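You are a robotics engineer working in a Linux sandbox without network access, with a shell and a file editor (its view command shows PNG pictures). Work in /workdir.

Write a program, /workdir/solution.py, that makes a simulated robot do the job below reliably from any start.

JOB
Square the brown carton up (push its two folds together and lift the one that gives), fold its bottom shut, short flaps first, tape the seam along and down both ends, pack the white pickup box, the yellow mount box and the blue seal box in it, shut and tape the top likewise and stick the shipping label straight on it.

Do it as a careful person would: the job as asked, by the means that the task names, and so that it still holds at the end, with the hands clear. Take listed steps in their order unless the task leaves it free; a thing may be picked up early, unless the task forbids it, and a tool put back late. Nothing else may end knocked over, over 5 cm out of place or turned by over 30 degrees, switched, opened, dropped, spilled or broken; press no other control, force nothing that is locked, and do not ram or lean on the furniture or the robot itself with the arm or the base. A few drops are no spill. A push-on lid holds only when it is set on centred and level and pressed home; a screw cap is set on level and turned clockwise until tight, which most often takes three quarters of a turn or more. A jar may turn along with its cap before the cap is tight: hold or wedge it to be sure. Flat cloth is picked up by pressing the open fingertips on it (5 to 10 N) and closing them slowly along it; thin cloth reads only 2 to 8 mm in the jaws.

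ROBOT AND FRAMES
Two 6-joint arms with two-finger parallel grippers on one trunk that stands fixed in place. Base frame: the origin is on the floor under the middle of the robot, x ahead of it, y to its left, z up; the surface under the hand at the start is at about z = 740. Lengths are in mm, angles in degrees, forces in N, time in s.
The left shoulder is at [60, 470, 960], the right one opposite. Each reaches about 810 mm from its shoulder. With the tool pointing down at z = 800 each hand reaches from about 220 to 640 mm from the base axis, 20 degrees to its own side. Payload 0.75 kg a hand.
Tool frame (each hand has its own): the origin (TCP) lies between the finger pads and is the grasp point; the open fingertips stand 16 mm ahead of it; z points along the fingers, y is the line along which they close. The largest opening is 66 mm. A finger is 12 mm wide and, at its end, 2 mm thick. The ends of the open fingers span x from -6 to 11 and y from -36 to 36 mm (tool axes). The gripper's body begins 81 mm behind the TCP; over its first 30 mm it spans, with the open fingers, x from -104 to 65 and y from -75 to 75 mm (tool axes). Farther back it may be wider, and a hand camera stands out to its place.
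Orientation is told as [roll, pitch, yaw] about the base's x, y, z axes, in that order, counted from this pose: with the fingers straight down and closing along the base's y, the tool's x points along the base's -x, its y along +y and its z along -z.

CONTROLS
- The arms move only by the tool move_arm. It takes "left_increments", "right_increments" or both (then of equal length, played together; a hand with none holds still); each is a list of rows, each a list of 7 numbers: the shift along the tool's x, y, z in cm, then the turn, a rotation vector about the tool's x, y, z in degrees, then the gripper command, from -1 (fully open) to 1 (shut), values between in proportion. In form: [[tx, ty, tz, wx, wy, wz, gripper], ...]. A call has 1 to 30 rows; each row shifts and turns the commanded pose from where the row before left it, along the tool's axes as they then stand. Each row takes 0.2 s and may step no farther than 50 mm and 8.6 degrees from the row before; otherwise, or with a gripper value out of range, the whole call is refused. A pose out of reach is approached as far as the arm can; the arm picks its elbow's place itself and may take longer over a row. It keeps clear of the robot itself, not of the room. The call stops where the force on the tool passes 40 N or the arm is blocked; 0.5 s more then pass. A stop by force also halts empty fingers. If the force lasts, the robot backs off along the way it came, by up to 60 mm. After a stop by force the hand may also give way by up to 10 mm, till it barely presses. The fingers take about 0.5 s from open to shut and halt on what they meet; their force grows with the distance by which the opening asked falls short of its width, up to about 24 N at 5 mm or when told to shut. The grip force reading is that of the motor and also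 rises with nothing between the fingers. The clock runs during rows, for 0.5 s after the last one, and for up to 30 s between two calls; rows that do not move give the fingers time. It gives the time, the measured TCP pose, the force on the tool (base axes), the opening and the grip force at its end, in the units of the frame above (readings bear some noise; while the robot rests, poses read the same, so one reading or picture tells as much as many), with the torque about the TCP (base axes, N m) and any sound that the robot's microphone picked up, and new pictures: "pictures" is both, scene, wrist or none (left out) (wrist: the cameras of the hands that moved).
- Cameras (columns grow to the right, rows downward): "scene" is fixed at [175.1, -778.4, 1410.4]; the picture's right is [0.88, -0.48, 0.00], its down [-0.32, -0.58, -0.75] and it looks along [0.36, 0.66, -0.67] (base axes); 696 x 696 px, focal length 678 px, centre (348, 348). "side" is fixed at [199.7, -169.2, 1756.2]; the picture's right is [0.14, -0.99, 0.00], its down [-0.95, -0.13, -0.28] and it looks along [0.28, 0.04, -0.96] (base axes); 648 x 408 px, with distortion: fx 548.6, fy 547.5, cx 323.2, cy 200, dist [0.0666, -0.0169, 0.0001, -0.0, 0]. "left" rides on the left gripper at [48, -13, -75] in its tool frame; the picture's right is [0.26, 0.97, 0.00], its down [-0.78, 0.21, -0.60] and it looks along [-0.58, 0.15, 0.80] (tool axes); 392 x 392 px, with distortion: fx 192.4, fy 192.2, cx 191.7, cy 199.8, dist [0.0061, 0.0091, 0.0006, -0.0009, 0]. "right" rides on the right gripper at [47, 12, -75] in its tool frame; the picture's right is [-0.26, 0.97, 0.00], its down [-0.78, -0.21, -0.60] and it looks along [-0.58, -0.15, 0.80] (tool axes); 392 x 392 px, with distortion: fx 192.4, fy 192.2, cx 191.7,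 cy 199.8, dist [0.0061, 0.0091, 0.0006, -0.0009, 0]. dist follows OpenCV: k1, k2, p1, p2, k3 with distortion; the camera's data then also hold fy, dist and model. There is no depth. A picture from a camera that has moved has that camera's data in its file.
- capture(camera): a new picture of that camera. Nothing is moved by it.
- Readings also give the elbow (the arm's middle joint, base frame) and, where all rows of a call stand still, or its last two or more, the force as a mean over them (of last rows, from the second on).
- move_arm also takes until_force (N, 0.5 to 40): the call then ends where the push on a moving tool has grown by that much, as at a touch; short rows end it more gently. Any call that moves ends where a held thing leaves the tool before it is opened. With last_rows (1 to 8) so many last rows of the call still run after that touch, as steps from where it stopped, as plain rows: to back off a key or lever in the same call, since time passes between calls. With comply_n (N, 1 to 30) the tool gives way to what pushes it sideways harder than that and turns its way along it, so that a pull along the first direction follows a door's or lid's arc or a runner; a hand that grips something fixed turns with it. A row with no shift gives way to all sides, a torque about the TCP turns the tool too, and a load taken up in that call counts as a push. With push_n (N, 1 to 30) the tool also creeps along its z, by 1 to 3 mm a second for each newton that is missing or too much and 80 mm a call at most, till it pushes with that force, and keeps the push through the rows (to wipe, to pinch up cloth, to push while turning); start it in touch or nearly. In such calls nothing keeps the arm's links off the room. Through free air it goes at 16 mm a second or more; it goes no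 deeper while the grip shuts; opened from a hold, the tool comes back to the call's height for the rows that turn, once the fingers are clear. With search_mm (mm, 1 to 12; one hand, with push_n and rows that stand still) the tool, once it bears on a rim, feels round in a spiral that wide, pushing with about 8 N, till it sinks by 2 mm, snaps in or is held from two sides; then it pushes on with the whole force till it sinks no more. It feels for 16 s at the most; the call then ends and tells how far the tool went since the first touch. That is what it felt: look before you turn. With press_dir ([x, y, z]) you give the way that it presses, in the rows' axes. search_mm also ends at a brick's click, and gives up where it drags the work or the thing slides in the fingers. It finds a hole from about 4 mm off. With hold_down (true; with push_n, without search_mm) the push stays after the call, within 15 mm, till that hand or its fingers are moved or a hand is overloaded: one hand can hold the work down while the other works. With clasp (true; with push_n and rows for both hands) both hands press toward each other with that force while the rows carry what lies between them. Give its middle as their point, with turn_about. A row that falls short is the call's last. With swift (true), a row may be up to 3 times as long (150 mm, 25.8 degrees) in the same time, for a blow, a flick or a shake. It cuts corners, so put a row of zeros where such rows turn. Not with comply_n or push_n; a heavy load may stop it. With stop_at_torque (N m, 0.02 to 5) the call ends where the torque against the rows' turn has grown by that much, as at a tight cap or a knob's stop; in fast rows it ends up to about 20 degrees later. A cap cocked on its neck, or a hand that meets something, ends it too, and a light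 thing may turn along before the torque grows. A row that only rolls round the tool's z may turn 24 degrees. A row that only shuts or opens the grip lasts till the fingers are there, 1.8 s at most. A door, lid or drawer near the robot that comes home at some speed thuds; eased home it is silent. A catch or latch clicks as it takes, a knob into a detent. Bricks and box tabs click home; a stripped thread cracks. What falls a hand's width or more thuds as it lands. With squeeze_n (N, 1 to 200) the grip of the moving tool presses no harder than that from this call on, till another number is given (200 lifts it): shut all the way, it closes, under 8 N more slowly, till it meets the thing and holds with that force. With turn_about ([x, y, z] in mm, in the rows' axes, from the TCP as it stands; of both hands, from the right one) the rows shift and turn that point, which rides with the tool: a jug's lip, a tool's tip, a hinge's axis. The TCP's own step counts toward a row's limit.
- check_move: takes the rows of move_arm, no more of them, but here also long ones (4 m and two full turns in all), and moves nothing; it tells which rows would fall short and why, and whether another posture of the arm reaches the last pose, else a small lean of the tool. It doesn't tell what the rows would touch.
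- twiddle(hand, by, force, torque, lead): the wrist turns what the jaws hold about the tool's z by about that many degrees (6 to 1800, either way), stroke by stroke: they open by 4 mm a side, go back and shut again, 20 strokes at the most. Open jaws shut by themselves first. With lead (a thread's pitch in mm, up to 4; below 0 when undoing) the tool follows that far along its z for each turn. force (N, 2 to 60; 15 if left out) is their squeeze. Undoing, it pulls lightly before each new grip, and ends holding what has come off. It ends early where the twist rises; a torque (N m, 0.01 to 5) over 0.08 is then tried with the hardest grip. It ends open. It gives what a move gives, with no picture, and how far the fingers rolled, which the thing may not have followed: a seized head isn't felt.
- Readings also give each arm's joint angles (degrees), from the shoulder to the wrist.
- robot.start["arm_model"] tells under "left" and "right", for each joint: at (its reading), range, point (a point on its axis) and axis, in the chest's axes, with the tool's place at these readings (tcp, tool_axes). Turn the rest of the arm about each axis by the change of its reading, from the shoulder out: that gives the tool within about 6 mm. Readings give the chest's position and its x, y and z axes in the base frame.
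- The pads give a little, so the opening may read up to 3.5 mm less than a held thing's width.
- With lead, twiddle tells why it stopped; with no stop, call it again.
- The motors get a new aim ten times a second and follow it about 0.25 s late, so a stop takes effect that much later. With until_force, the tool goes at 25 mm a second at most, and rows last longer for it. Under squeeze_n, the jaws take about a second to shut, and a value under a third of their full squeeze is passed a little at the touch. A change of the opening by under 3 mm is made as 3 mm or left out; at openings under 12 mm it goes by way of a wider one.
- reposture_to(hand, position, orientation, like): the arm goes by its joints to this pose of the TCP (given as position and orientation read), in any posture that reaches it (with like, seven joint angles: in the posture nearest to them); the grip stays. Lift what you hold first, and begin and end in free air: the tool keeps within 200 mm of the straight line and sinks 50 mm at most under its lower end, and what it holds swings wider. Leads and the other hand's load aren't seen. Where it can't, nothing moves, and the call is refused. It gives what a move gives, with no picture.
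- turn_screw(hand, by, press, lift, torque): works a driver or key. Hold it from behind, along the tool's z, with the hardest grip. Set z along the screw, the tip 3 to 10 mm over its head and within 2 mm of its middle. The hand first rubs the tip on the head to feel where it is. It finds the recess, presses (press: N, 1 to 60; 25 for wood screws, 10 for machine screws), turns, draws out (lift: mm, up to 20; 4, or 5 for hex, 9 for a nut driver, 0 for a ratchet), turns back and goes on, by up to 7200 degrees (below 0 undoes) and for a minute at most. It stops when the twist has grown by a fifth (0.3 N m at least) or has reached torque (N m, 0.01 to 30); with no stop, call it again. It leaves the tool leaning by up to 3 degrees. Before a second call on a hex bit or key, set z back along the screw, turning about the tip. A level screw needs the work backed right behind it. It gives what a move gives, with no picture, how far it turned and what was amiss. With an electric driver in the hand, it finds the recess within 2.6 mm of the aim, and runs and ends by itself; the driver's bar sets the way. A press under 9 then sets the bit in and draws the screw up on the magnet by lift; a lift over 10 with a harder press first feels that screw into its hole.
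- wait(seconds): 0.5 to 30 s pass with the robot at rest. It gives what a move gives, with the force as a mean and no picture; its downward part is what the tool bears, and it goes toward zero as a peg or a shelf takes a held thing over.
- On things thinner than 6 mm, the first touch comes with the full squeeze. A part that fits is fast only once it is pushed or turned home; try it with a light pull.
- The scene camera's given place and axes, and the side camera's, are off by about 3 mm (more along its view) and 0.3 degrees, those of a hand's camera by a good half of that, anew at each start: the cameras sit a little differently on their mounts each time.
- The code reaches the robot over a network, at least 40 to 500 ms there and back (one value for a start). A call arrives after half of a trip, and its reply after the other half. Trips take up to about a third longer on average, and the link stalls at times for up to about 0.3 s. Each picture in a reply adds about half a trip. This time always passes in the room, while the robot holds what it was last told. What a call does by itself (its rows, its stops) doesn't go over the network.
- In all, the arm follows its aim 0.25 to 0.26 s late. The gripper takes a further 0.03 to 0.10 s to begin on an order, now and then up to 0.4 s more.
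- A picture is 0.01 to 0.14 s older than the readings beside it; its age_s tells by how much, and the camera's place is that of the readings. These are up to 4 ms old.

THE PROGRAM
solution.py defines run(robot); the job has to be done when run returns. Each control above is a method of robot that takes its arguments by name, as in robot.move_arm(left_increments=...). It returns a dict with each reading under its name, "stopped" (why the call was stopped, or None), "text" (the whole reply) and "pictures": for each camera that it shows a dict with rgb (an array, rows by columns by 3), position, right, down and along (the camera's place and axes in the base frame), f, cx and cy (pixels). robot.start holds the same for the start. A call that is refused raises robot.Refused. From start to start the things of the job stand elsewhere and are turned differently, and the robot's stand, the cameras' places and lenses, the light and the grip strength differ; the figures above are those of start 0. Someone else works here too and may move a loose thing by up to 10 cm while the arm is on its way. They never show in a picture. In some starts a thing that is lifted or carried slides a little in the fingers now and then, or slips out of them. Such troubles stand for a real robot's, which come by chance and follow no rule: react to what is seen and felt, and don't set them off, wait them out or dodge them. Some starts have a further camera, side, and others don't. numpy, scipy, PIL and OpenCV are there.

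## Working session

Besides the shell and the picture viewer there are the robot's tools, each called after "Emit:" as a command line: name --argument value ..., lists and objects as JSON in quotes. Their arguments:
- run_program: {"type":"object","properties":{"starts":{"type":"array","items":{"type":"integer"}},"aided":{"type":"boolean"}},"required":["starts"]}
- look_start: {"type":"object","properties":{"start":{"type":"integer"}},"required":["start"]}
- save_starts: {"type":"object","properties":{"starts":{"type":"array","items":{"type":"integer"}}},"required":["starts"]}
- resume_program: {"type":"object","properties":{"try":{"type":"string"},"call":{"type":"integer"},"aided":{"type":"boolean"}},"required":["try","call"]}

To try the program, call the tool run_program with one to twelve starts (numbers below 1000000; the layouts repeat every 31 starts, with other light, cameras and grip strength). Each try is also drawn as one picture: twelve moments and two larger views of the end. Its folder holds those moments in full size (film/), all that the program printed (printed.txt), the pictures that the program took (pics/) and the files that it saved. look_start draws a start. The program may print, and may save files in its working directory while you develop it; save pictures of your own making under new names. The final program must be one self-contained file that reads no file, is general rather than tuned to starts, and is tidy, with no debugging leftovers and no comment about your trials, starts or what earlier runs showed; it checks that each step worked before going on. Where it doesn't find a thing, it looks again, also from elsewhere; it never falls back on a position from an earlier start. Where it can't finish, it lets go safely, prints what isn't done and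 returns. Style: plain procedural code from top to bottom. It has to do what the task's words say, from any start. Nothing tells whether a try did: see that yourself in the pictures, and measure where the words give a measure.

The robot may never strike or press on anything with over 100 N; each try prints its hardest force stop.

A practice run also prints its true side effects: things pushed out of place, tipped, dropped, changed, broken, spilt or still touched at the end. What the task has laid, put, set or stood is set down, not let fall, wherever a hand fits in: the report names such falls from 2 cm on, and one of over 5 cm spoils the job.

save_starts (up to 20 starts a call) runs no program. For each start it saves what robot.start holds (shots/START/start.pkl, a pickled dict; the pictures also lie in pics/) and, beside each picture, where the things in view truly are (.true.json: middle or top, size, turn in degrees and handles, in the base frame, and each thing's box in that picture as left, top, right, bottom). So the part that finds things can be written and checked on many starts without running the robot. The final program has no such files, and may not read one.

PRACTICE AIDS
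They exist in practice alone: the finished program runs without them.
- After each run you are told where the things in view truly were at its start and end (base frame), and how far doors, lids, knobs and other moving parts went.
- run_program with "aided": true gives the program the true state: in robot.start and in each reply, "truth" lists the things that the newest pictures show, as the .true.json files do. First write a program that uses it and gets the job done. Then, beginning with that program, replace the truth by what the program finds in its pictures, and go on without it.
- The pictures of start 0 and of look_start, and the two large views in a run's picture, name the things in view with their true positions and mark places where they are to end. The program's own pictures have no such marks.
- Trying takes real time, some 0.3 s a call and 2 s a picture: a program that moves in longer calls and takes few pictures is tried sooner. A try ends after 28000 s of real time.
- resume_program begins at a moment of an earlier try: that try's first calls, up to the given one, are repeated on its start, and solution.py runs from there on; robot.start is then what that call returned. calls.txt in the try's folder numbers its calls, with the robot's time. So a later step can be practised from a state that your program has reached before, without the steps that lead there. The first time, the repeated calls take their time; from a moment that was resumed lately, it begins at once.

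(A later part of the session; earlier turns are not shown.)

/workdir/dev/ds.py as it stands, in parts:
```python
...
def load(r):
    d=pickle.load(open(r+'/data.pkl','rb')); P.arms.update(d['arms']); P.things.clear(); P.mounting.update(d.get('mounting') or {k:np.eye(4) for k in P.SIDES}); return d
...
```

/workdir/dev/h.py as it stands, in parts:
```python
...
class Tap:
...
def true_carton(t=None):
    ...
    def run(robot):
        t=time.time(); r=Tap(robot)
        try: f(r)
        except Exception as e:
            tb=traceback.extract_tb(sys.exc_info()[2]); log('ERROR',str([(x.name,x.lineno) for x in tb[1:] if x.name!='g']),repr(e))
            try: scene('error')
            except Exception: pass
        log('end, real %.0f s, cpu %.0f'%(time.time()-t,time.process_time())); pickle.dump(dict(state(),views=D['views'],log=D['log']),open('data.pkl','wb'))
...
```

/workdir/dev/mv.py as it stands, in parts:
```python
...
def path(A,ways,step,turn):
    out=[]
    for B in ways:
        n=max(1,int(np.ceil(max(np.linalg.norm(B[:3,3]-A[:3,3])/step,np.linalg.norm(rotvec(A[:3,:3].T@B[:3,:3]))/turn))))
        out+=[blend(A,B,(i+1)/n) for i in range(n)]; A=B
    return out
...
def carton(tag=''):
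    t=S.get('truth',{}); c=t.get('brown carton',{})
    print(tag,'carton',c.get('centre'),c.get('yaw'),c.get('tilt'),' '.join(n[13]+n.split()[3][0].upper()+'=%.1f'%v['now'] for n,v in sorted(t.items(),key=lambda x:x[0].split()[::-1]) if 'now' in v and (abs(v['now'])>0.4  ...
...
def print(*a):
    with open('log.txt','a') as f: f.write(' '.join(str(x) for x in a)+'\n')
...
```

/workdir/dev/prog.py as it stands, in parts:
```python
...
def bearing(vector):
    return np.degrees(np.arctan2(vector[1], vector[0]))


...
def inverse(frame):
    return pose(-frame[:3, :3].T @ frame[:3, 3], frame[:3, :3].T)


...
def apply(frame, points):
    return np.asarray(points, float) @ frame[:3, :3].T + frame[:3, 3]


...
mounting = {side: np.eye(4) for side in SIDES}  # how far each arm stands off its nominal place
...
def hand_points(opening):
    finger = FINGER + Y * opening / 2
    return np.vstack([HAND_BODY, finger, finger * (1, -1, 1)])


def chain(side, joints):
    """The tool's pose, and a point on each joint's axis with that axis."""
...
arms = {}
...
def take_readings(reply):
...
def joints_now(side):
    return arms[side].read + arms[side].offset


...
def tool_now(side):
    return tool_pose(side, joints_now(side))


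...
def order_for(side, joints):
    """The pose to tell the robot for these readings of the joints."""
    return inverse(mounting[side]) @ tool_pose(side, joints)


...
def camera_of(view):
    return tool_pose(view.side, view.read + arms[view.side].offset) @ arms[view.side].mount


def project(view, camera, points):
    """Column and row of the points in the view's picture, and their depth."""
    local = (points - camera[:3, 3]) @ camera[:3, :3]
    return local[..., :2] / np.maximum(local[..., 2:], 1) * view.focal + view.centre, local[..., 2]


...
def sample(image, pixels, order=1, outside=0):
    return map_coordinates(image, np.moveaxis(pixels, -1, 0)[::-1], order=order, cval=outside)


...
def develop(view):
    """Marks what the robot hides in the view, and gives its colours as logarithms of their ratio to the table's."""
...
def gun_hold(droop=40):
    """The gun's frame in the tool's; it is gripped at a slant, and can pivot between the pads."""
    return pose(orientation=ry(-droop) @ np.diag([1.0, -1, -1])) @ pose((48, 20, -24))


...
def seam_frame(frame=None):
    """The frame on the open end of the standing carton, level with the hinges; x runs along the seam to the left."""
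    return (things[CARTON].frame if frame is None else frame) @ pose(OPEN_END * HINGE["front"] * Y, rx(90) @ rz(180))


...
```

View /tmp/a.png

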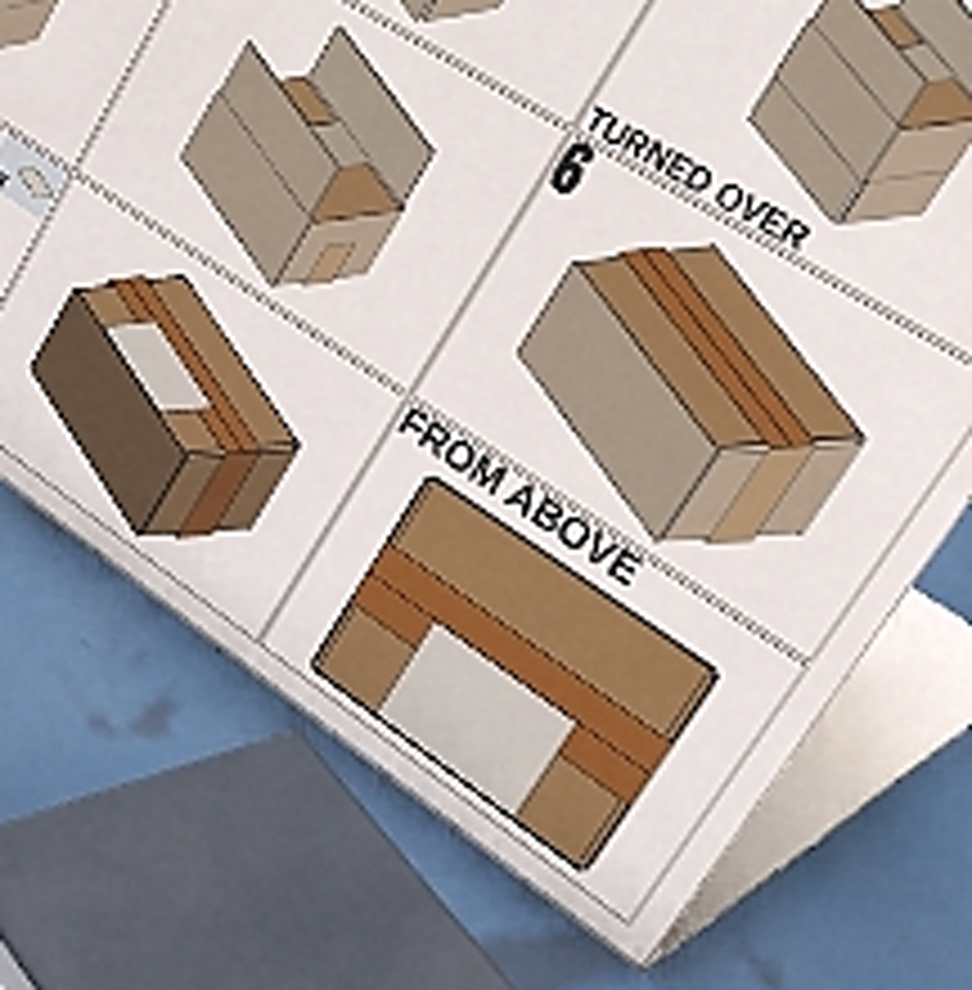

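View /workdir/runs/082_start10/film.png

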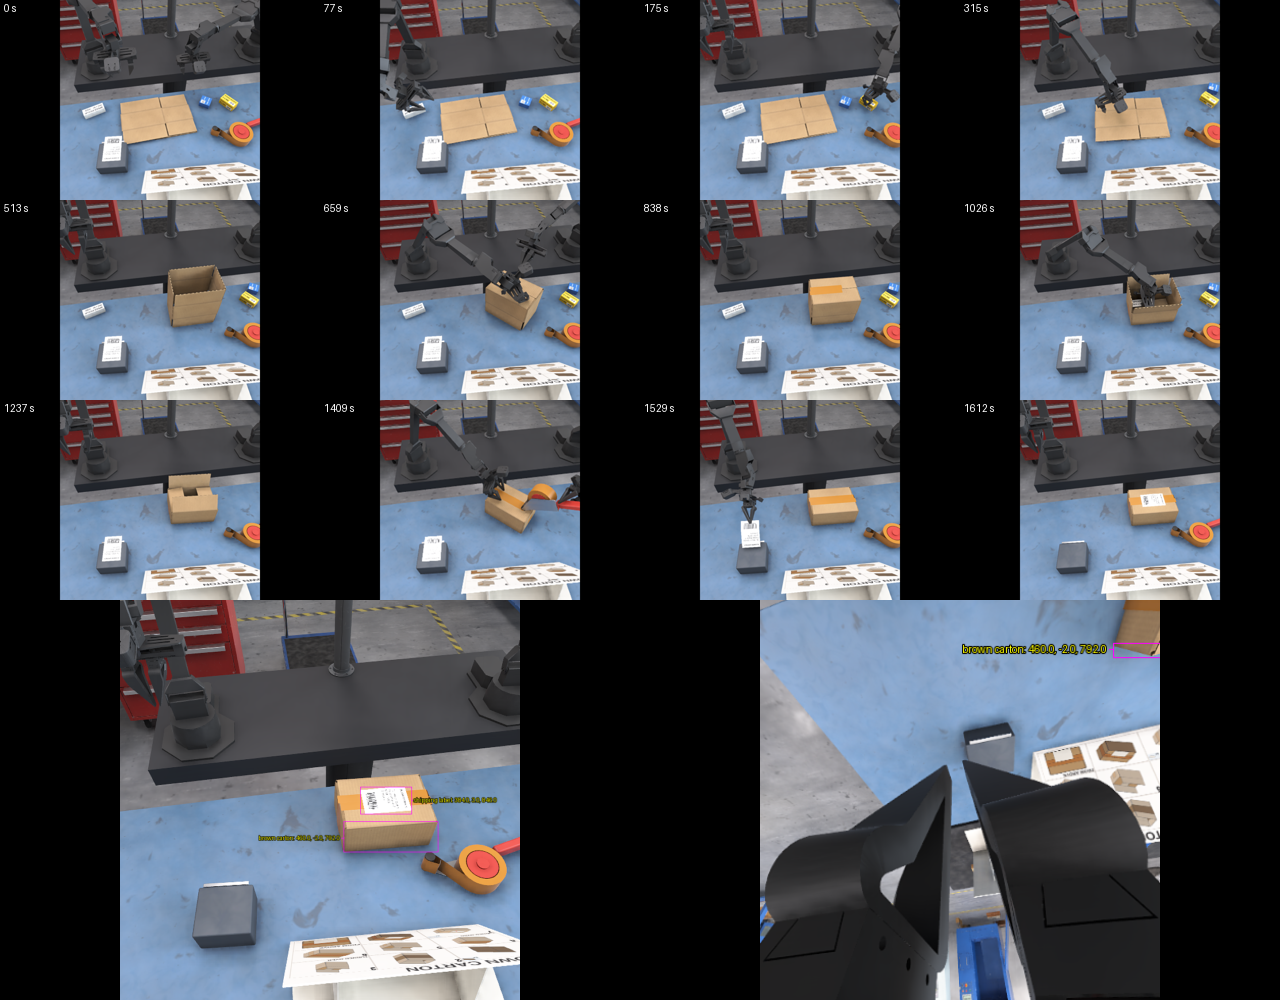

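```bash
cd /workdir/dev; python3 - <<'E'
import pickle,numpy as np
np.set_printoptions(suppress=True,precision=0,linewidth=200)
for s,cs in ((7,range(683,689)),(16,range(976,982))):
    d=pickle.load(open(f'/workdir/runs/082_start{s}/data.pkl','rb'))
    print(s,{k:a.offset.round(1) for k,a in d['arms'].items()})
    for c,n,tag,r,sent in d['log']:
        if c in cs and 'right_position' in r:
            print(c,n[:4],'R',np.delete(r['right_joint angles'],2),np.array(r['right_position']),'L',np.delete(r['left_joint angles'],2),np.array(r['left_position']),'sent',sent['right'],{k:v for k,v in r.items() if 'reach' in k})
E
tail -4 ../runs/082_start7/calls.txt | cut -c1-300;  python3 -c "
import pickle;s=pickle.load(open('/workdir/shots/7/start.pkl','rb'));print([j['range'] for j in s['arm_model']['right']['joints']] if 'joints' in s['arm_model']['right'] else s['arm_model']['right'])" | cut -c1-600
```

```text
7 {'left': array([-1.,  1., -0.,  1.,  1., -2.]), 'right': array([ 0.,  0., -0.,  0., -1.,  3.])}
683 move R [  35.   14.  116. -133.  -37.   86.] [ 361. -153.  877.] L [ 60. -22. 134.  -8.  22. -33.] [ 252.  159. 1014.] sent [  35.   14.  117. -133.  -37.   87.] {}
684 repo R [  35.   14.  116. -133.  -37.   86.] [ 361. -153.  878.] L [ 60. -22. 134.  -6.  22. -36.] [ 252.  160. 1010.] sent [  35.   14.  117. -133.  -37.   87.] {}
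686 move R [  35.   14.  116. -133.  -37.   86.] [ 362. -153.  879.] L [  6. -16.  86.  -1.  99.   7.] [ 354.  443. 1170.] sent [  35.   14.  117. -133.  -37.   87.] {}
687 repo R [  35.   14.  116. -133.  -37.   86.] [ 362. -153.  879.] L [  6. -16.  86.  -1.  99.   7.] [ 354.  443. 1173.] sent [  35.   14.  117. -133.  -37.   87.] {}
688 move R [ 49. -12. 127. -47.  -1.  -1.] [ 354. -133. 1057.] L [  6. -16.  85.  -1.  99.   7.] [ 354.  443. 1174.] sent [  35.   14.  117. -133.  -37.   87.] {'right hand out of reach, approached as far as the arm can': "row 24 (row 24: the arm can't take that pose from this posture; short by 7.0 mm and 2.0 degrees)"}
16 {'left': array([-0.,  0.,  0., -1.,  0., -0.]), 'right': array([ 1.,  1.,  0., -1., -2.,  2.])}
976 repo R [ 38.  29. 106.  90.  41. -34.] [382. -48. 873.] L [53. 25. 86. -2. 49. 52.] [382.  48. 918.] sent [ 38.  30. 107.  89.  40. -34.] {}
977 move R [ 38.  29. 106.  90.  41. -34.] [382. -48. 873.] L [53. 27. 89. -2. 43. 53.] [381.  48. 881.] sent [ 38.  30. 107.  89.  40. -34.] {}
978 move R [ 38.  29. 106.  90.  41. -34.] [382. -48. 873.] L [54. 28. 88. -3. 44. 54.] [380.  48. 876.] sent [ 38.  30. 107.  89.  40. -34.] {}
979 move R [ 38.  29. 106.  90.  41. -34.] [382. -48. 873.] L [54. 28. 88. -2. 44. 53.] [380.  46. 877.] sent [ 38.  30. 107.  89.  40. -34.] {}
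980 move R [ 38.  29. 106.  90.  41. -34.] [382. -48. 873.] L [54. 28. 89. -3. 42. 53.] [380.  47. 867.] sent [ 38.  30. 107.  89.  40. -34.] {}
981 move R [ 38.  29. 106.  90.  41. -34.] [382. -48. 874.] L [54. 28. 90. -3. 42. 53.] [379.  47. 867.] sent [ 38.  30. 107.  89.  40. -34.] {'right hand out of reach, approached as far as the arm can': "row 1 (row 1: the arm can't take that pose from this posture; short by 0.0 mm and 3.0 degrees)"}
686 1359.5 s move_arm
687 1360.4 s reposture_to
688 1366.2 s move_arm
689 1366.5 s capture
{'at': [52.99, 21.19, 0.0, 74.52, -0.03, 85.15, 52.74], 'range': [[-175.0, 175.0], [-104.0, 70.0], [0.0, 0.0], [2.0, 178.0], [-175.0, 175.0], [-105.0, 126.0], [-175.0, 175.0]], 'point': [[60.0, -470.0, -48.1], [60.0, -470.0, 0.0], [60.0, -470.0, 0.0], [158.7, -339.1, 258.2], [278.5, -180.1, 238.3], [338.4, -100.7, 228.3], [337.5, -102.0, 123.6]], 'axis': [[0.0, 0.0, 1.0], [-0.7985, 0.6019, 0.0], [0.0, 0.0, 0.0], [-0.7985, 0.6019, 0.0], [0.599, 0.7946, -0.0995], [-0.7986, 0.6019, -0.0005], [-0.0087, -0.0123, -0.9999]], 'slides': [False, False, False, False, False, False, False], 'tcp': [336.7, 
```

```bash
cd /workdir/dev; python3 - <<'E'
import pickle,numpy as np,prog as P
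from scipy.spatial import cKDTree
np.set_printoptions(suppress=True,precision=0,linewidth=200)
for s,cs in ((3,(420,421,422)),(12,(95,96,97)),(21,(718,719))):
    d=pickle.load(open(f'/workdir/runs/082_start{s}/data.pkl','rb')); P.arms.update(d['arms']); P.mounting.update(d['mounting'])
    side='right' if s==21 else 'left'
    for c,n,tag,r,sent in d['log']:
        if c in cs and 'right_position' in r:
            P.arms[side].read=sent[side]; P.take_readings(r); G=P.tool_now(side)@P.arms[side].hold
            print(s,c,r['clock'],G[:3,3]-(0,0,740),G[:3,2]*100,r[side+'_opening'],r[side+'_gripper_force'],r.get('heard'),(r['stopped'] or '')[:20])
for s in (16,10,0,24):
    d=pickle.load(open(f'/workdir/runs/082_start{s}/data.pkl','rb')); P.arms.update(d['arms']); P.mounting.update(d['mounting']); best=[]
    for c,n,tag,r,sent in d['log']:
        if 'right_position' in r and tag=='stick_label':
            A,B=[P.apply(P.order_for(k,sent[k]),P.hand_points(r[k+'_opening'])) for k in P.SIDES]; best.append((cKDTree(A).query(B)[0].min(),c))
    print(s,min(best))
E
W=100 ./l 082 'heard snap|snap$|snap,' 8; for s in 0 10 24; do grep "brown carton \[" ../runs/082_start$s/log.txt | awk '{for(i=1;i<=NF;i++) if($i ~ /\]$/){printf "%s ", $(i+1); break}}'; echo; done
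```

```text
3 420 765.1 [563. 138. 361.] [-75.  65. -10.] 22.0 32.9 None 
3 421 766.3 [563. 139. 363.] [-75.  66. -10.] 22.0 32.6 None 
3 422 772.4 [565. 339. 108.] [ -2.   1. 100.] 0.0 25.6 thud stopped in row 25 (l
12 95 176.5 [502. 346.  -1.] [ -0.  -0. 100.] 21.8 33.4 None 
12 96 178.6 [500. 345.  55.] [  1.   0. 100.] 21.8 32.9 None 
12 97 180.8 [543. 359. 103.] [ -1.   1. 100.] 0.0 25.8 None stopped in row 4 (le
21 718 1292.9 [ 301. -518.   -1.] [  0.  -0. 100.] 39.2 9.4 None 
21 719 1295.7 [ 302. -518.   51.] [  0.   0. 100.] 15.7 0.0 None stopped in row 6 (ri
16 (np.float64(62.56978360860985), 981)
10 (np.float64(47.69539252771672), 881)
0 (np.float64(65.4348454924464), 886)
24 (np.float64(81.34593949342313), 848)
== 082_start0
441 921 heard snap
441 921 roller [169 0 -60] [166 2 -64] [2 1 -5] snap
805 1714 heard snap
805 1714 roller [170 0 -60] [169 3 -64] [0 -0 -5] snap
== 082_start10
431 736 roller [126 0 -30] [122 -1 -26] [0 1 -7] snap, rip
435 744 heard snap
435 744 roller [186 0 45] [185 -0 41] [1 1 -1] snap
782 1387 roller [-123 0 -30] [-121 1 -35] [-2 -1 7] snap, rip
801 1417 roller [128 0 -60] [128 1 -60] [0 0 -5] snap, rip
804 1423 heard snap
804 1423 roller [188 0 42] [186 2 31] [2 -1 4] snap
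== 082_start12
== 082_start16
523 1104 heard snap
523 1104 roller [187 0 47] [185 0 44] [1 -0 -1] snap
875 1890 roller [-121 0 -30] [-119 2 -34] [-2 -0 7] rip, snap, rip
896 1928 roller [130 0 -60] [124 1 -61] [0 1 -7] rip, snap, rip
899 1936 heard snap
899 1936 roller [190 0 44] [188 3 34] [2 -2 4] snap
== 082_start21
562 975 roller [128 0 -31] [125 -1 -30] [0 2 -7] snap, rip
566 983 heard snap
566 983 roller [188 0 44] [186 -0 37] [3 1 2] snap
== 082_start24
414 767 heard snap
414 767 roller [189 0 43] [188 0 37] [1 1 1] snap
743 1417 roller [-119 0 -30] [-117 1 -32] [-1 -1 7] snap, rip
764 1452 roller [132 0 -60] [125 -1 -61] [0 1 -5] snap, rip
766 1456 heard snap
766 1456 roller [192 0 41] [190 1 31] [1 -1 5] snap
== 082_start3
415 756 heard snap
415 756 roller [127 0 -10] [128 -0 -8] [0 1 -5] snap
== 082_start7
397 768 heard snap
397 768 roller [168 0 -60] [167 6 -67] [0 0 -4] snap
0.99 0.99 0.98 0.87 0.81 0.80 0.90 0.80 0.89 0.90 0.83 0.65 0.75 0.81 0.81 0.65 0.71 0.79 0.82 
0.99 0.99 1.00 0.97 0.78 0.85 0.84 0.71 0.79 0.88 0.80 0.68 0.62 0.71 0.76 0.64 0.67 0.65 0.81 
0.98 0.98 0.93 0.88 0.81 0.87 0.77 0.83 0.81 0.67 0.66 0.66 0.61 0.76 0.67 0.67 0.64 0.80 0.87 
```

```bash
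cd /workdir; python3 - <<'E'
import glob,sys,pickle,numpy as np,cv2
sys.path.insert(0,'dev'); import prog as P
import h
def faces(run,calls):
    d=pickle.load(open(f'runs/{run}/data.pkl','rb')); P.arms.update(d['arms']); P.mounting.update(d['mounting']); out=[]
    for v in d['views']:
        if not any(a<=v.call<=b for a,b in calls) or v.carton is None: continue
        K,_=h.true_carton(v.truth)
        S=P.seam_frame(v.carton.frame); cam=P.camera_of(v); e=np.sign(P.apply(P.inverse(S),cam[:3,3])[0])
        ys,ss=np.meshgrid(np.arange(-90,90,.7),np.arange(-70,115,.7))
        pts=np.where((ss<0)[...,None],np.dstack([e*(113.5+ss),ys,3.5+0*ss]),np.dstack([e*113.5+0*ss,ys,3.5-ss]))
        px=P.project(v,cam,P.apply(S,pts))[0].astype(np.float32); im=cv2.remap(v.rgb[...,::-1],px[...,0],px[...,1],cv2.INTER_CUBIC)
        cv2.putText(im,f'{run[9:]} {v.call}{v.side[0]}',(3,15),0,.5,(255,255,255)); out.append(im)
    return out
o=faces('082_start10',[(460,482),(830,852)])+faces('082_start21',[(590,612)])+faces('082_start24',[(440,460),(795,815)])+faces('082_start0',[(470,490)])
o+=[0*o[0]]*(-len(o)%6); cv2.imwrite('/tmp/a.png',np.vstack([np.hstack(o[i:i+6]) for i in range(0,len(o),6)]))
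E
W=100 dev/l 082_start3 roller 20;  W=100 dev/l 082_start10 roller 100 | sed -n 15,29p
```

```text
== 082_start3
395 725 roller [-140 0 -58] [-139 3 -63] [-1 -3 8] 
396 726 roller [-126 0 -58] [-124 -5 -55] [-1 1 5] 
397 728 roller [-124 0 -30] [-120 1 -34] [-1 -0 8] rip
398 729 roller [-124 0 -8] [-120 -0 -10] [-1 0 9] rip
399 730 roller [-124 0 16] [-111 -2 23] [-1 2 3] 
400 732 roller [-100 0 18] [-102 2 16] [-0 1 3] 
401 733 roller [-94 0 16] [-103 0 15] [6 0 0] rip
402 734 roller [-94 0 16] [-93 2 15] [5 -1 0] 
405 740 roller [-34 0 15] [-20 -5 16] [-1 1 0] rip, rip
406 743 roller [26 0 15] [37 2 7] [-5 0 0] rip, rip
407 745 roller [81 0 15] [88 5 -4] [-8 -2 0] 
412 753 roller [109 0 15] [116 2 -7] [-14 -3 0] 
413 754 roller [130 0 7] [118 -4 13] [-5 0 -5] 
414 755 roller [130 0 7] [128 -1 6] [-4 1 -3] 
415 756 roller [127 0 -10] [128 -0 -8] [0 1 -5] snap
416 757 roller [127 0 -30] [127 -0 -29] [0 1 -6] 
417 759 roller [127 0 -60] [126 -2 -59] [0 2 -6] 
418 762 roller [127 0 -60] [128 -3 -58] [0 5 -8] 
419 763 roller [162 0 -60] [160 6 -65] [1 0 -4] 
420 765 roller [187 0 45] [185 1 38] [2 -0 2] 
416 712 roller [-95 0 16] [-104 1 15] [5 -1 0] rip
417 713 roller [-95 0 16] [-94 1 15] [4 -2 0] 
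420 719 roller [-35 0 15] [-19 -4 14] [-2 -0 0] rip, rip, rip
421 722 roller [25 0 15] [36 1 6] [-6 -1 0] rip, rip
422 725 roller [80 0 15] [88 5 -1] [-9 -3 0] 
427 732 roller [108 0 15] [113 1 -4] [-14 -3 0] 
428 733 roller [129 0 7] [121 -3 7] [-7 -1 -0] 
429 734 roller [129 0 7] [127 -2 8] [-6 1 -2] 
430 735 roller [126 0 -10] [124 0 -9] [0 1 -3] 
431 736 roller [126 0 -30] [122 -1 -26] [0 1 -7] snap, rip
432 738 roller [126 0 -60] [122 -0 -60] [0 1 -7] 
433 740 roller [126 0 -60] [124 -2 -60] [0 3 -7] 
434 742 roller [161 0 -60] [161 3 -63] [0 0 -5] 
435 744 roller [186 0 45] [185 -0 41] [1 1 -1] snap
774 1373 roller [-50 175 -45] [-50 175 -43] [0 0 -1] 
```

View /tmp/a.png

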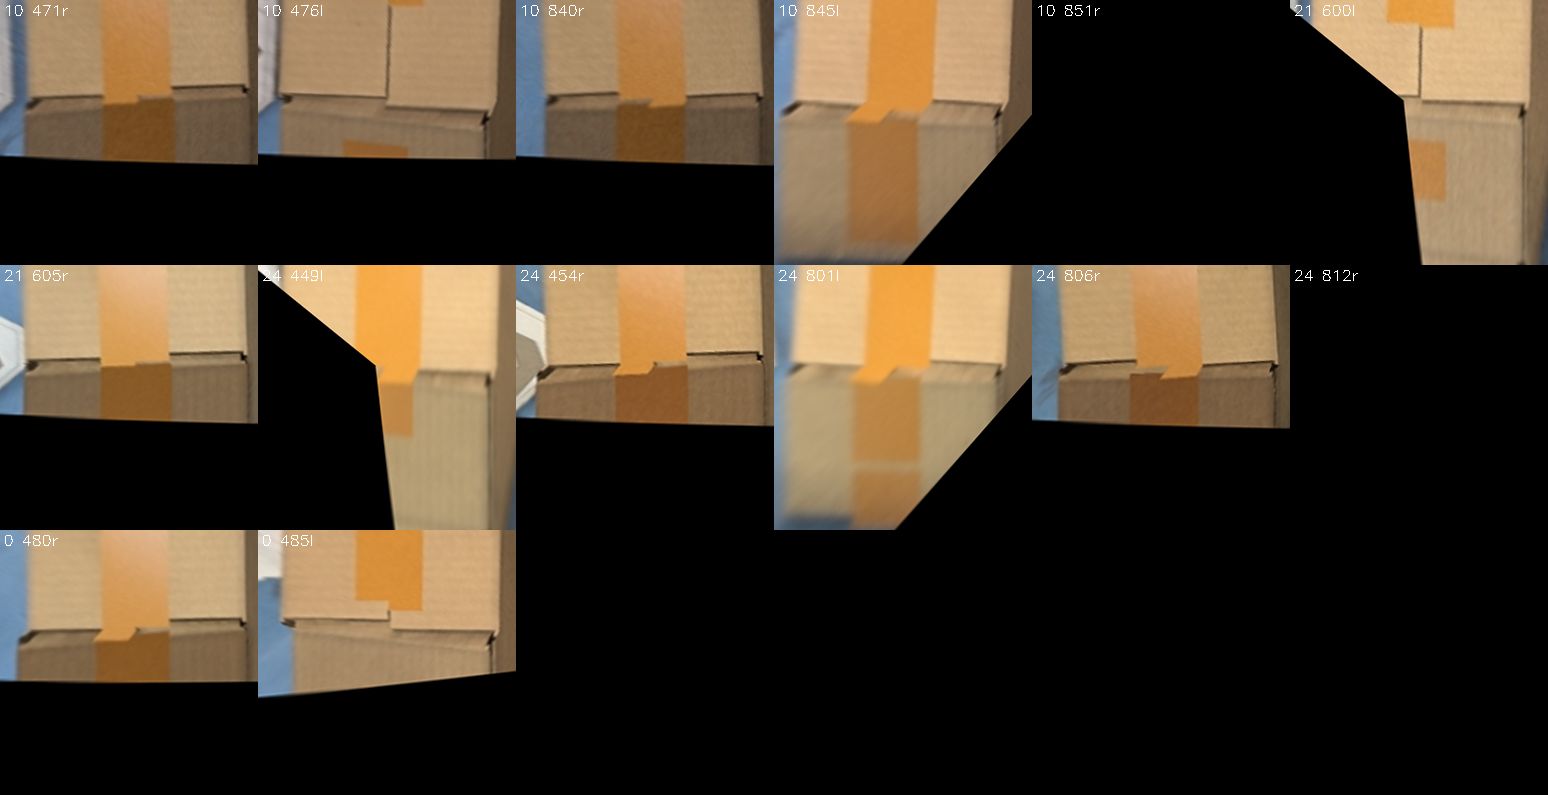

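```bash
cd /workdir/dev
cat > tapef.py <<'E'
# tapef.py RUN.. : roller place, lean, estimated force on the carton (seam frame) per call of run_tape
import sys,glob,pickle,numpy as np,prog as P
f=lambda v:' '.join('%.0f'%x for x in v)
for run in sys.argv[1:]:
  for dd in glob.glob(f'/workdir/runs/{run}*'):
    d=pickle.load(open(dd+'/data.pkl','rb')); P.arms.update(d['arms']); P.mounting.update(d['mounting']); L=d['log']; S=None; print(dd[-11:])
    for i,(c,n,tag,r,sent) in enumerate(L[:-1]):
        if tag!='run_tape' or 'left_position' not in r: 
            if tag!='run_tape': S=None
            continue
        if S is None: S=P.seam_frame(pickle.load(open(f'{dd}/ck{c-1}.pkl','rb'))['things'][P.CARTON].frame); print(' pass',c)
        a=P.arms['left']; a.read=q=L[i+1][4]['left']; P.take_readings(r); T,pts,ax=P.chain('left',P.joints_now('left')); G=T@P.gun_hold(33); p=P.apply(G,P.ROLLER)
        J=np.cross(ax,p-pts)/1000; tq=np.radians(q-a.read)*P.STIFFNESS; w=1/(np.radians(P.FRICTION+.15)*P.STIFFNESS)
        F=np.linalg.lstsq(J*w[:,None],tq*w,rcond=None)[0]@S[:3,:3]; g=(P.inverse(S)@G); p=P.apply(P.inverse(S),p)
        if abs(p[1])<12 and np.abs(q-sent['left']).max()>.01 and p[0]>float(__import__('os').environ.get('X0',-130)): print('  %d [%s] l%.0f F[%s] o%.1f %s'%(c,f(p),P.bearing((-g[2,0],-g[0,0])),f(F),r['left_opening'],(r.get('heard') or '')[:14]))
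E
python3 tapef.py 082_start10 | head -20; X0=30 python3 tapef.py 082_start0 082_start24 082_start3
```

```text
082_start10
 pass 400
  411 [-125 -3 -55] l-1 F[5 0 -2] o21.8 
  412 [-123 -0 -32] l-1 F[5 1 -1] o21.8 rip
  413 [-121 -2 -7] l-1 F[5 2 -0] o21.8 rip
  414 [-112 -3 21] l-2 F[-1 -2 -0] o21.7 
  415 [-101 4 15] l-1 F[-1 -2 1] o21.7 
  416 [-104 1 15] l-0 F[2 -2 -16] o21.7 rip
  417 [-94 1 15] l0 F[1 -2 -12] o21.7 
  420 [-19 -4 14] l18 F[2 3 -12] o21.7 rip, rip, rip
  421 [36 1 6] l38 F[-0 -3 -13] o22.5 rip, rip
  422 [88 5 -1] l52 F[0 -4 -10] o23.1 
  427 [113 1 -4] l61 F[0 -0 -4] o23.2 
  428 [121 -3 7] l64 F[0 1 0] o21.7 
  429 [127 -2 8] l64 F[-0 2 0] o21.7 
  430 [124 0 -9] l65 F[-1 -1 -0] o21.7 
  431 [122 -1 -26] l66 F[-4 1 -1] o21.7 snap, rip
  432 [122 -0 -60] l66 F[-4 1 -1] o21.7 
  433 [124 -2 -60] l38 F[-6 0 -7] o21.8 
  434 [161 3 -63] l35 F[-0 -0 -1] o21.8 
/082_start0
 pass 407
  427 [46 4 3] l37 F[1 -2 -9] o23.4 rip
  428 [98 5 -6] l51 F[1 -2 -8] o24.2 rip
  434 [124 2 -9] l60 F[0 1 -3] o24.2 rip
  435 [125 -4 10] l65 F[-0 2 -0] o21.9 
  436 [135 -2 7] l64 F[-0 2 -0] o21.9 
  437 [129 -1 -6] l66 F[-1 0 -0] o21.9 
  438 [126 -1 -26] l66 F[-4 2 -1] o22.1 
  439 [124 2 -60] l66 F[-3 -1 -1] o22.2 
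  440 [127 -1 -60] l39 F[-6 1 -7] o22.7 
  441 [166 2 -64] l35 F[0 1 -1] o22.7 snap
  442 [193 1 45] l35 F[0 1 -1] o22.7 
 pass 772
  791 [45 6 -0] l37 F[1 -6 -10] o23.4 rip
  792 [97 4 -7] l50 F[1 -2 -7] o24.0 rip, rip
  798 [123 2 -10] l60 F[0 -1 -3] o24.0 rip
  799 [129 -6 7] l64 F[-0 -0 -0] o21.9 
  800 [134 -2 7] l65 F[0 0 -1] o21.9 
  801 [126 2 -12] l66 F[-0 -1 -0] o21.9 
  802 [125 0 -31] l66 F[-3 -2 -1] o22.0 
  803 [124 -0 -60] l66 F[-3 -0 -1] o22.0 
  804 [124 -2 -60] l39 F[-5 -3 -7] o22.4 
  805 [169 3 -64] l35 F[0 -1 -0] o22.4 snap
  806 [192 2 32] l36 F[-0 2 -0] o22.4 
082_start24
 pass 380
  400 [40 1 5] l38 F[1 0 -10] o22.7 rip, rip
  401 [91 5 -3] l52 F[1 -1 -9] o23.2 rip, rip
  406 [115 3 -6] l61 F[1 1 -4] o23.2 rip
  407 [124 -4 7] l64 F[-0 2 0] o21.6 
  408 [129 -2 6] l65 F[0 2 -0] o21.6 
  409 [124 -0 -9] l66 F[-1 1 -0] o21.6 
  410 [123 1 -31] l66 F[-4 -1 -1] o21.6 rip
  411 [123 -1 -59] l66 F[-4 -0 -1] o21.6 
  412 [124 -2 -61] l38 F[-6 -0 -6] o22.1 
  413 [163 2 -64] l35 F[-0 2 -0] o22.1 
  414 [188 0 37] l35 F[-1 4 -1] o21.8 snap
 pass 731
  751 [39 3 3] l38 F[1 -1 -10] o22.4 rip, rip
  752 [93 5 -5] l51 F[1 0 -8] o23.2 rip, rip
  758 [120 3 -8] l61 F[0 0 -3] o23.2 rip
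  759 [127 -6 7] l64 F[-0 1 -0] o21.6 
  760 [132 -3 5] l65 F[0 2 -0] o21.6 
  761 [127 2 -13] l65 F[-1 -0 -0] o21.6 
  762 [126 1 -31] l66 F[-4 0 -1] o21.6 rip
  763 [125 1 -62] l66 F[-4 -1 -1] o21.8 
  764 [125 -1 -61] l38 F[-6 2 -6] o22.1 snap, rip
  765 [167 1 -61] l35 F[-0 1 -1] o22.1 
  766 [190 1 31] l35 F[0 2 1] o22.1 snap
/082_start3
 pass 385
  406 [37 2 7] l38 F[-0 -6 -13] o22.6 rip, rip
  407 [88 5 -4] l52 F[1 -4 -10] o23.2 
  412 [116 2 -7] l60 F[1 -1 -4] o23.6 
  413 [118 -4 13] l66 F[0 -1 -1] o21.7 
  414 [128 -1 6] l65 F[0 1 -1] o21.7 
  415 [128 -0 -8] l65 F[-2 -1 -0] o21.7 snap
  416 [127 -0 -29] l65 F[-5 -1 -1] o21.7 
  417 [126 -2 -59] l65 F[-5 -1 -1] o21.7 
  418 [128 -3 -58] l37 F[-7 1 -7] o22.0 
  419 [160 6 -65] l35 F[0 0 -1] o22.0 
  420 [185 1 38] l35 F[-0 4 0] o22.0 
```

```bash
cd /workdir/dev; cat > /tmp/t.py <<'E'
import glob,sys,pickle,numpy as np,cv2
sys.path.insert(0,'/workdir/dev'); import prog as P
def prof(run,calls):
    d=pickle.load(open(f'/workdir/runs/{run}/data.pkl','rb')); P.arms.update(d['arms']); P.mounting.update(d['mounting'])
    for v in d['views']:
        if not any(a<=v.call<=b for a,b in calls) or v.carton is None: continue
        P.develop(v); S=P.seam_frame(v.carton.frame); cam=P.camera_of(v); e=np.sign(P.apply(P.inverse(S),cam[:3,3])[0])
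        edge=np.array([e*113.5,0,3.5]); path=np.array([edge-e*s*P.X for s in range(212,13,-11)]+[edge-s*P.Z for s in (14,22,30,38)])
        def col(y):
            px=P.project(v,cam,P.apply(S,path+y*P.Y))[0]; return np.array([P.sample(c,px) for c in (v.red,v.green,v.blue)]),P.sample(v.hidden,px,0,1)
        (a,h1),(b,h2),(c,h3),(dd,h4)=col(-8),col(8),col(-50),col(50); card=(c+dd)/2; hid=(h1+h2+h3+h4)>0
        f=lambda m:' '.join(' .' if h else '%2.0f'%(x*100) for x,h in zip(m,hid))
        rg=np.minimum(*[(t-card)[0]-(t-card)[1] for t in (a,b)]); rb=np.minimum(*[(t-card)[0]-(t-card)[2] for t in (a,b)])
        print(run[9:],v.call,v.side[0],'rg',f(rg)); print('         rb',f(rb))
prof('082_start10',[(470,478),(840,846)]);prof('082_start21',[(598,606)]);prof('082_start24',[(449,455)]);prof('082_start0',[(480,486)])
E
python3 /tmp/t.py
```

```text
10 471 r rg  4 -0 -1 -0 -1 -1 -0  2  3  4  7  7 10 11 13 14 15 16 17 18 16 17  .
         rb  7 -2 -1 -1 -3 -7 -13 -9 -5 -2  5 11 15 20 31 34 40 44 51 53 53 55  .
10 476 l rg 22 15 14 14 15 15 16 17 17 18 18 18 18  3 -0 -0 -0  0 -0 -1 -0  4  .
         rb 52 38 35 37 40 41 44 47 48 51 53 55 57  6 -2 -1 -1 -0 -1 -1 -1 10  .
10 840 r rg -9 -10 -8 -6 -4 -3 -2  1  3  4  6  8  8 11 11 13 15 13 16 17 16 16  .
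         rb -26 -31 -29 -25 -21 -18 -13 -9 -4 -1  4 10 14 18 24 30 36 40 43 55 52 52  .
10 845 l rg 25 17 15 15 15 16 17 17 17 17 18 18 18 18 18 18 18 18 18 12 16 16 15
         rb 52 50 46 47 49 52 54 56 58 60 61 63 63 62 62 62 63 63 64 30 39 38 39
21 600 l rg  .  .  .  .  .  .  .  . 14 15 15 16 16 16 17 -0 -1  .  .  .  .  .  .
         rb  .  .  .  .  .  .  .  . 41 45 50 53 54 58 58 -1 -1  .  .  .  .  .  .
21 605 r rg  1 -1  0 -0 -5 -4 -4 -3 -2 -1  0  2  3  5  7  9 11 13 15 18 16 16  .
         rb  0 -1 -2 -3 -18 -18 -16 -14 -12 -10 -7 -5 -2  3  8 15 24 33 40 55 52 51  .
24 449 l rg  .  .  .  .  .  .  .  . 14 15 15 15 16 16 16 16  .  .  .  .  .  .  .
         rb  .  .  .  .  .  .  .  . 41 45 49 51 53 54 56 57  .  .  .  .  .  .  .
24 454 r rg -4 -10 -9 -8 -8 -7 -5 -4 -3 -1  0  2  4  7  9 11 13 15 16 18 17 16  .
         rb -13 -29 -29 -25 -24 -23 -20 -19 -17 -14 -9 -6 -2  6 12 22 31 39 47 41 37 37  .
0 480 r rg -11 -9 -11 -10 -8 -7 -6 -5 -4 -2 -1  0  2  5  7 10 11 13 15 16 16 17  .
         rb -25 -25 -29 -27 -24 -23 -21 -19 -16 -14 -12 -8 -4  1  8 17 25 34 40 52 51 50  .
0 485 l rg  7  6  9 10 13 13 15 16 17 16 17 17 17 17 16 18 18 17 -0  0  0  .  .
         rb 19 13 20 27 34 40 46 49 53 57 59 61 61 63 62 62 63 65  0 -1  1  .  .
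```

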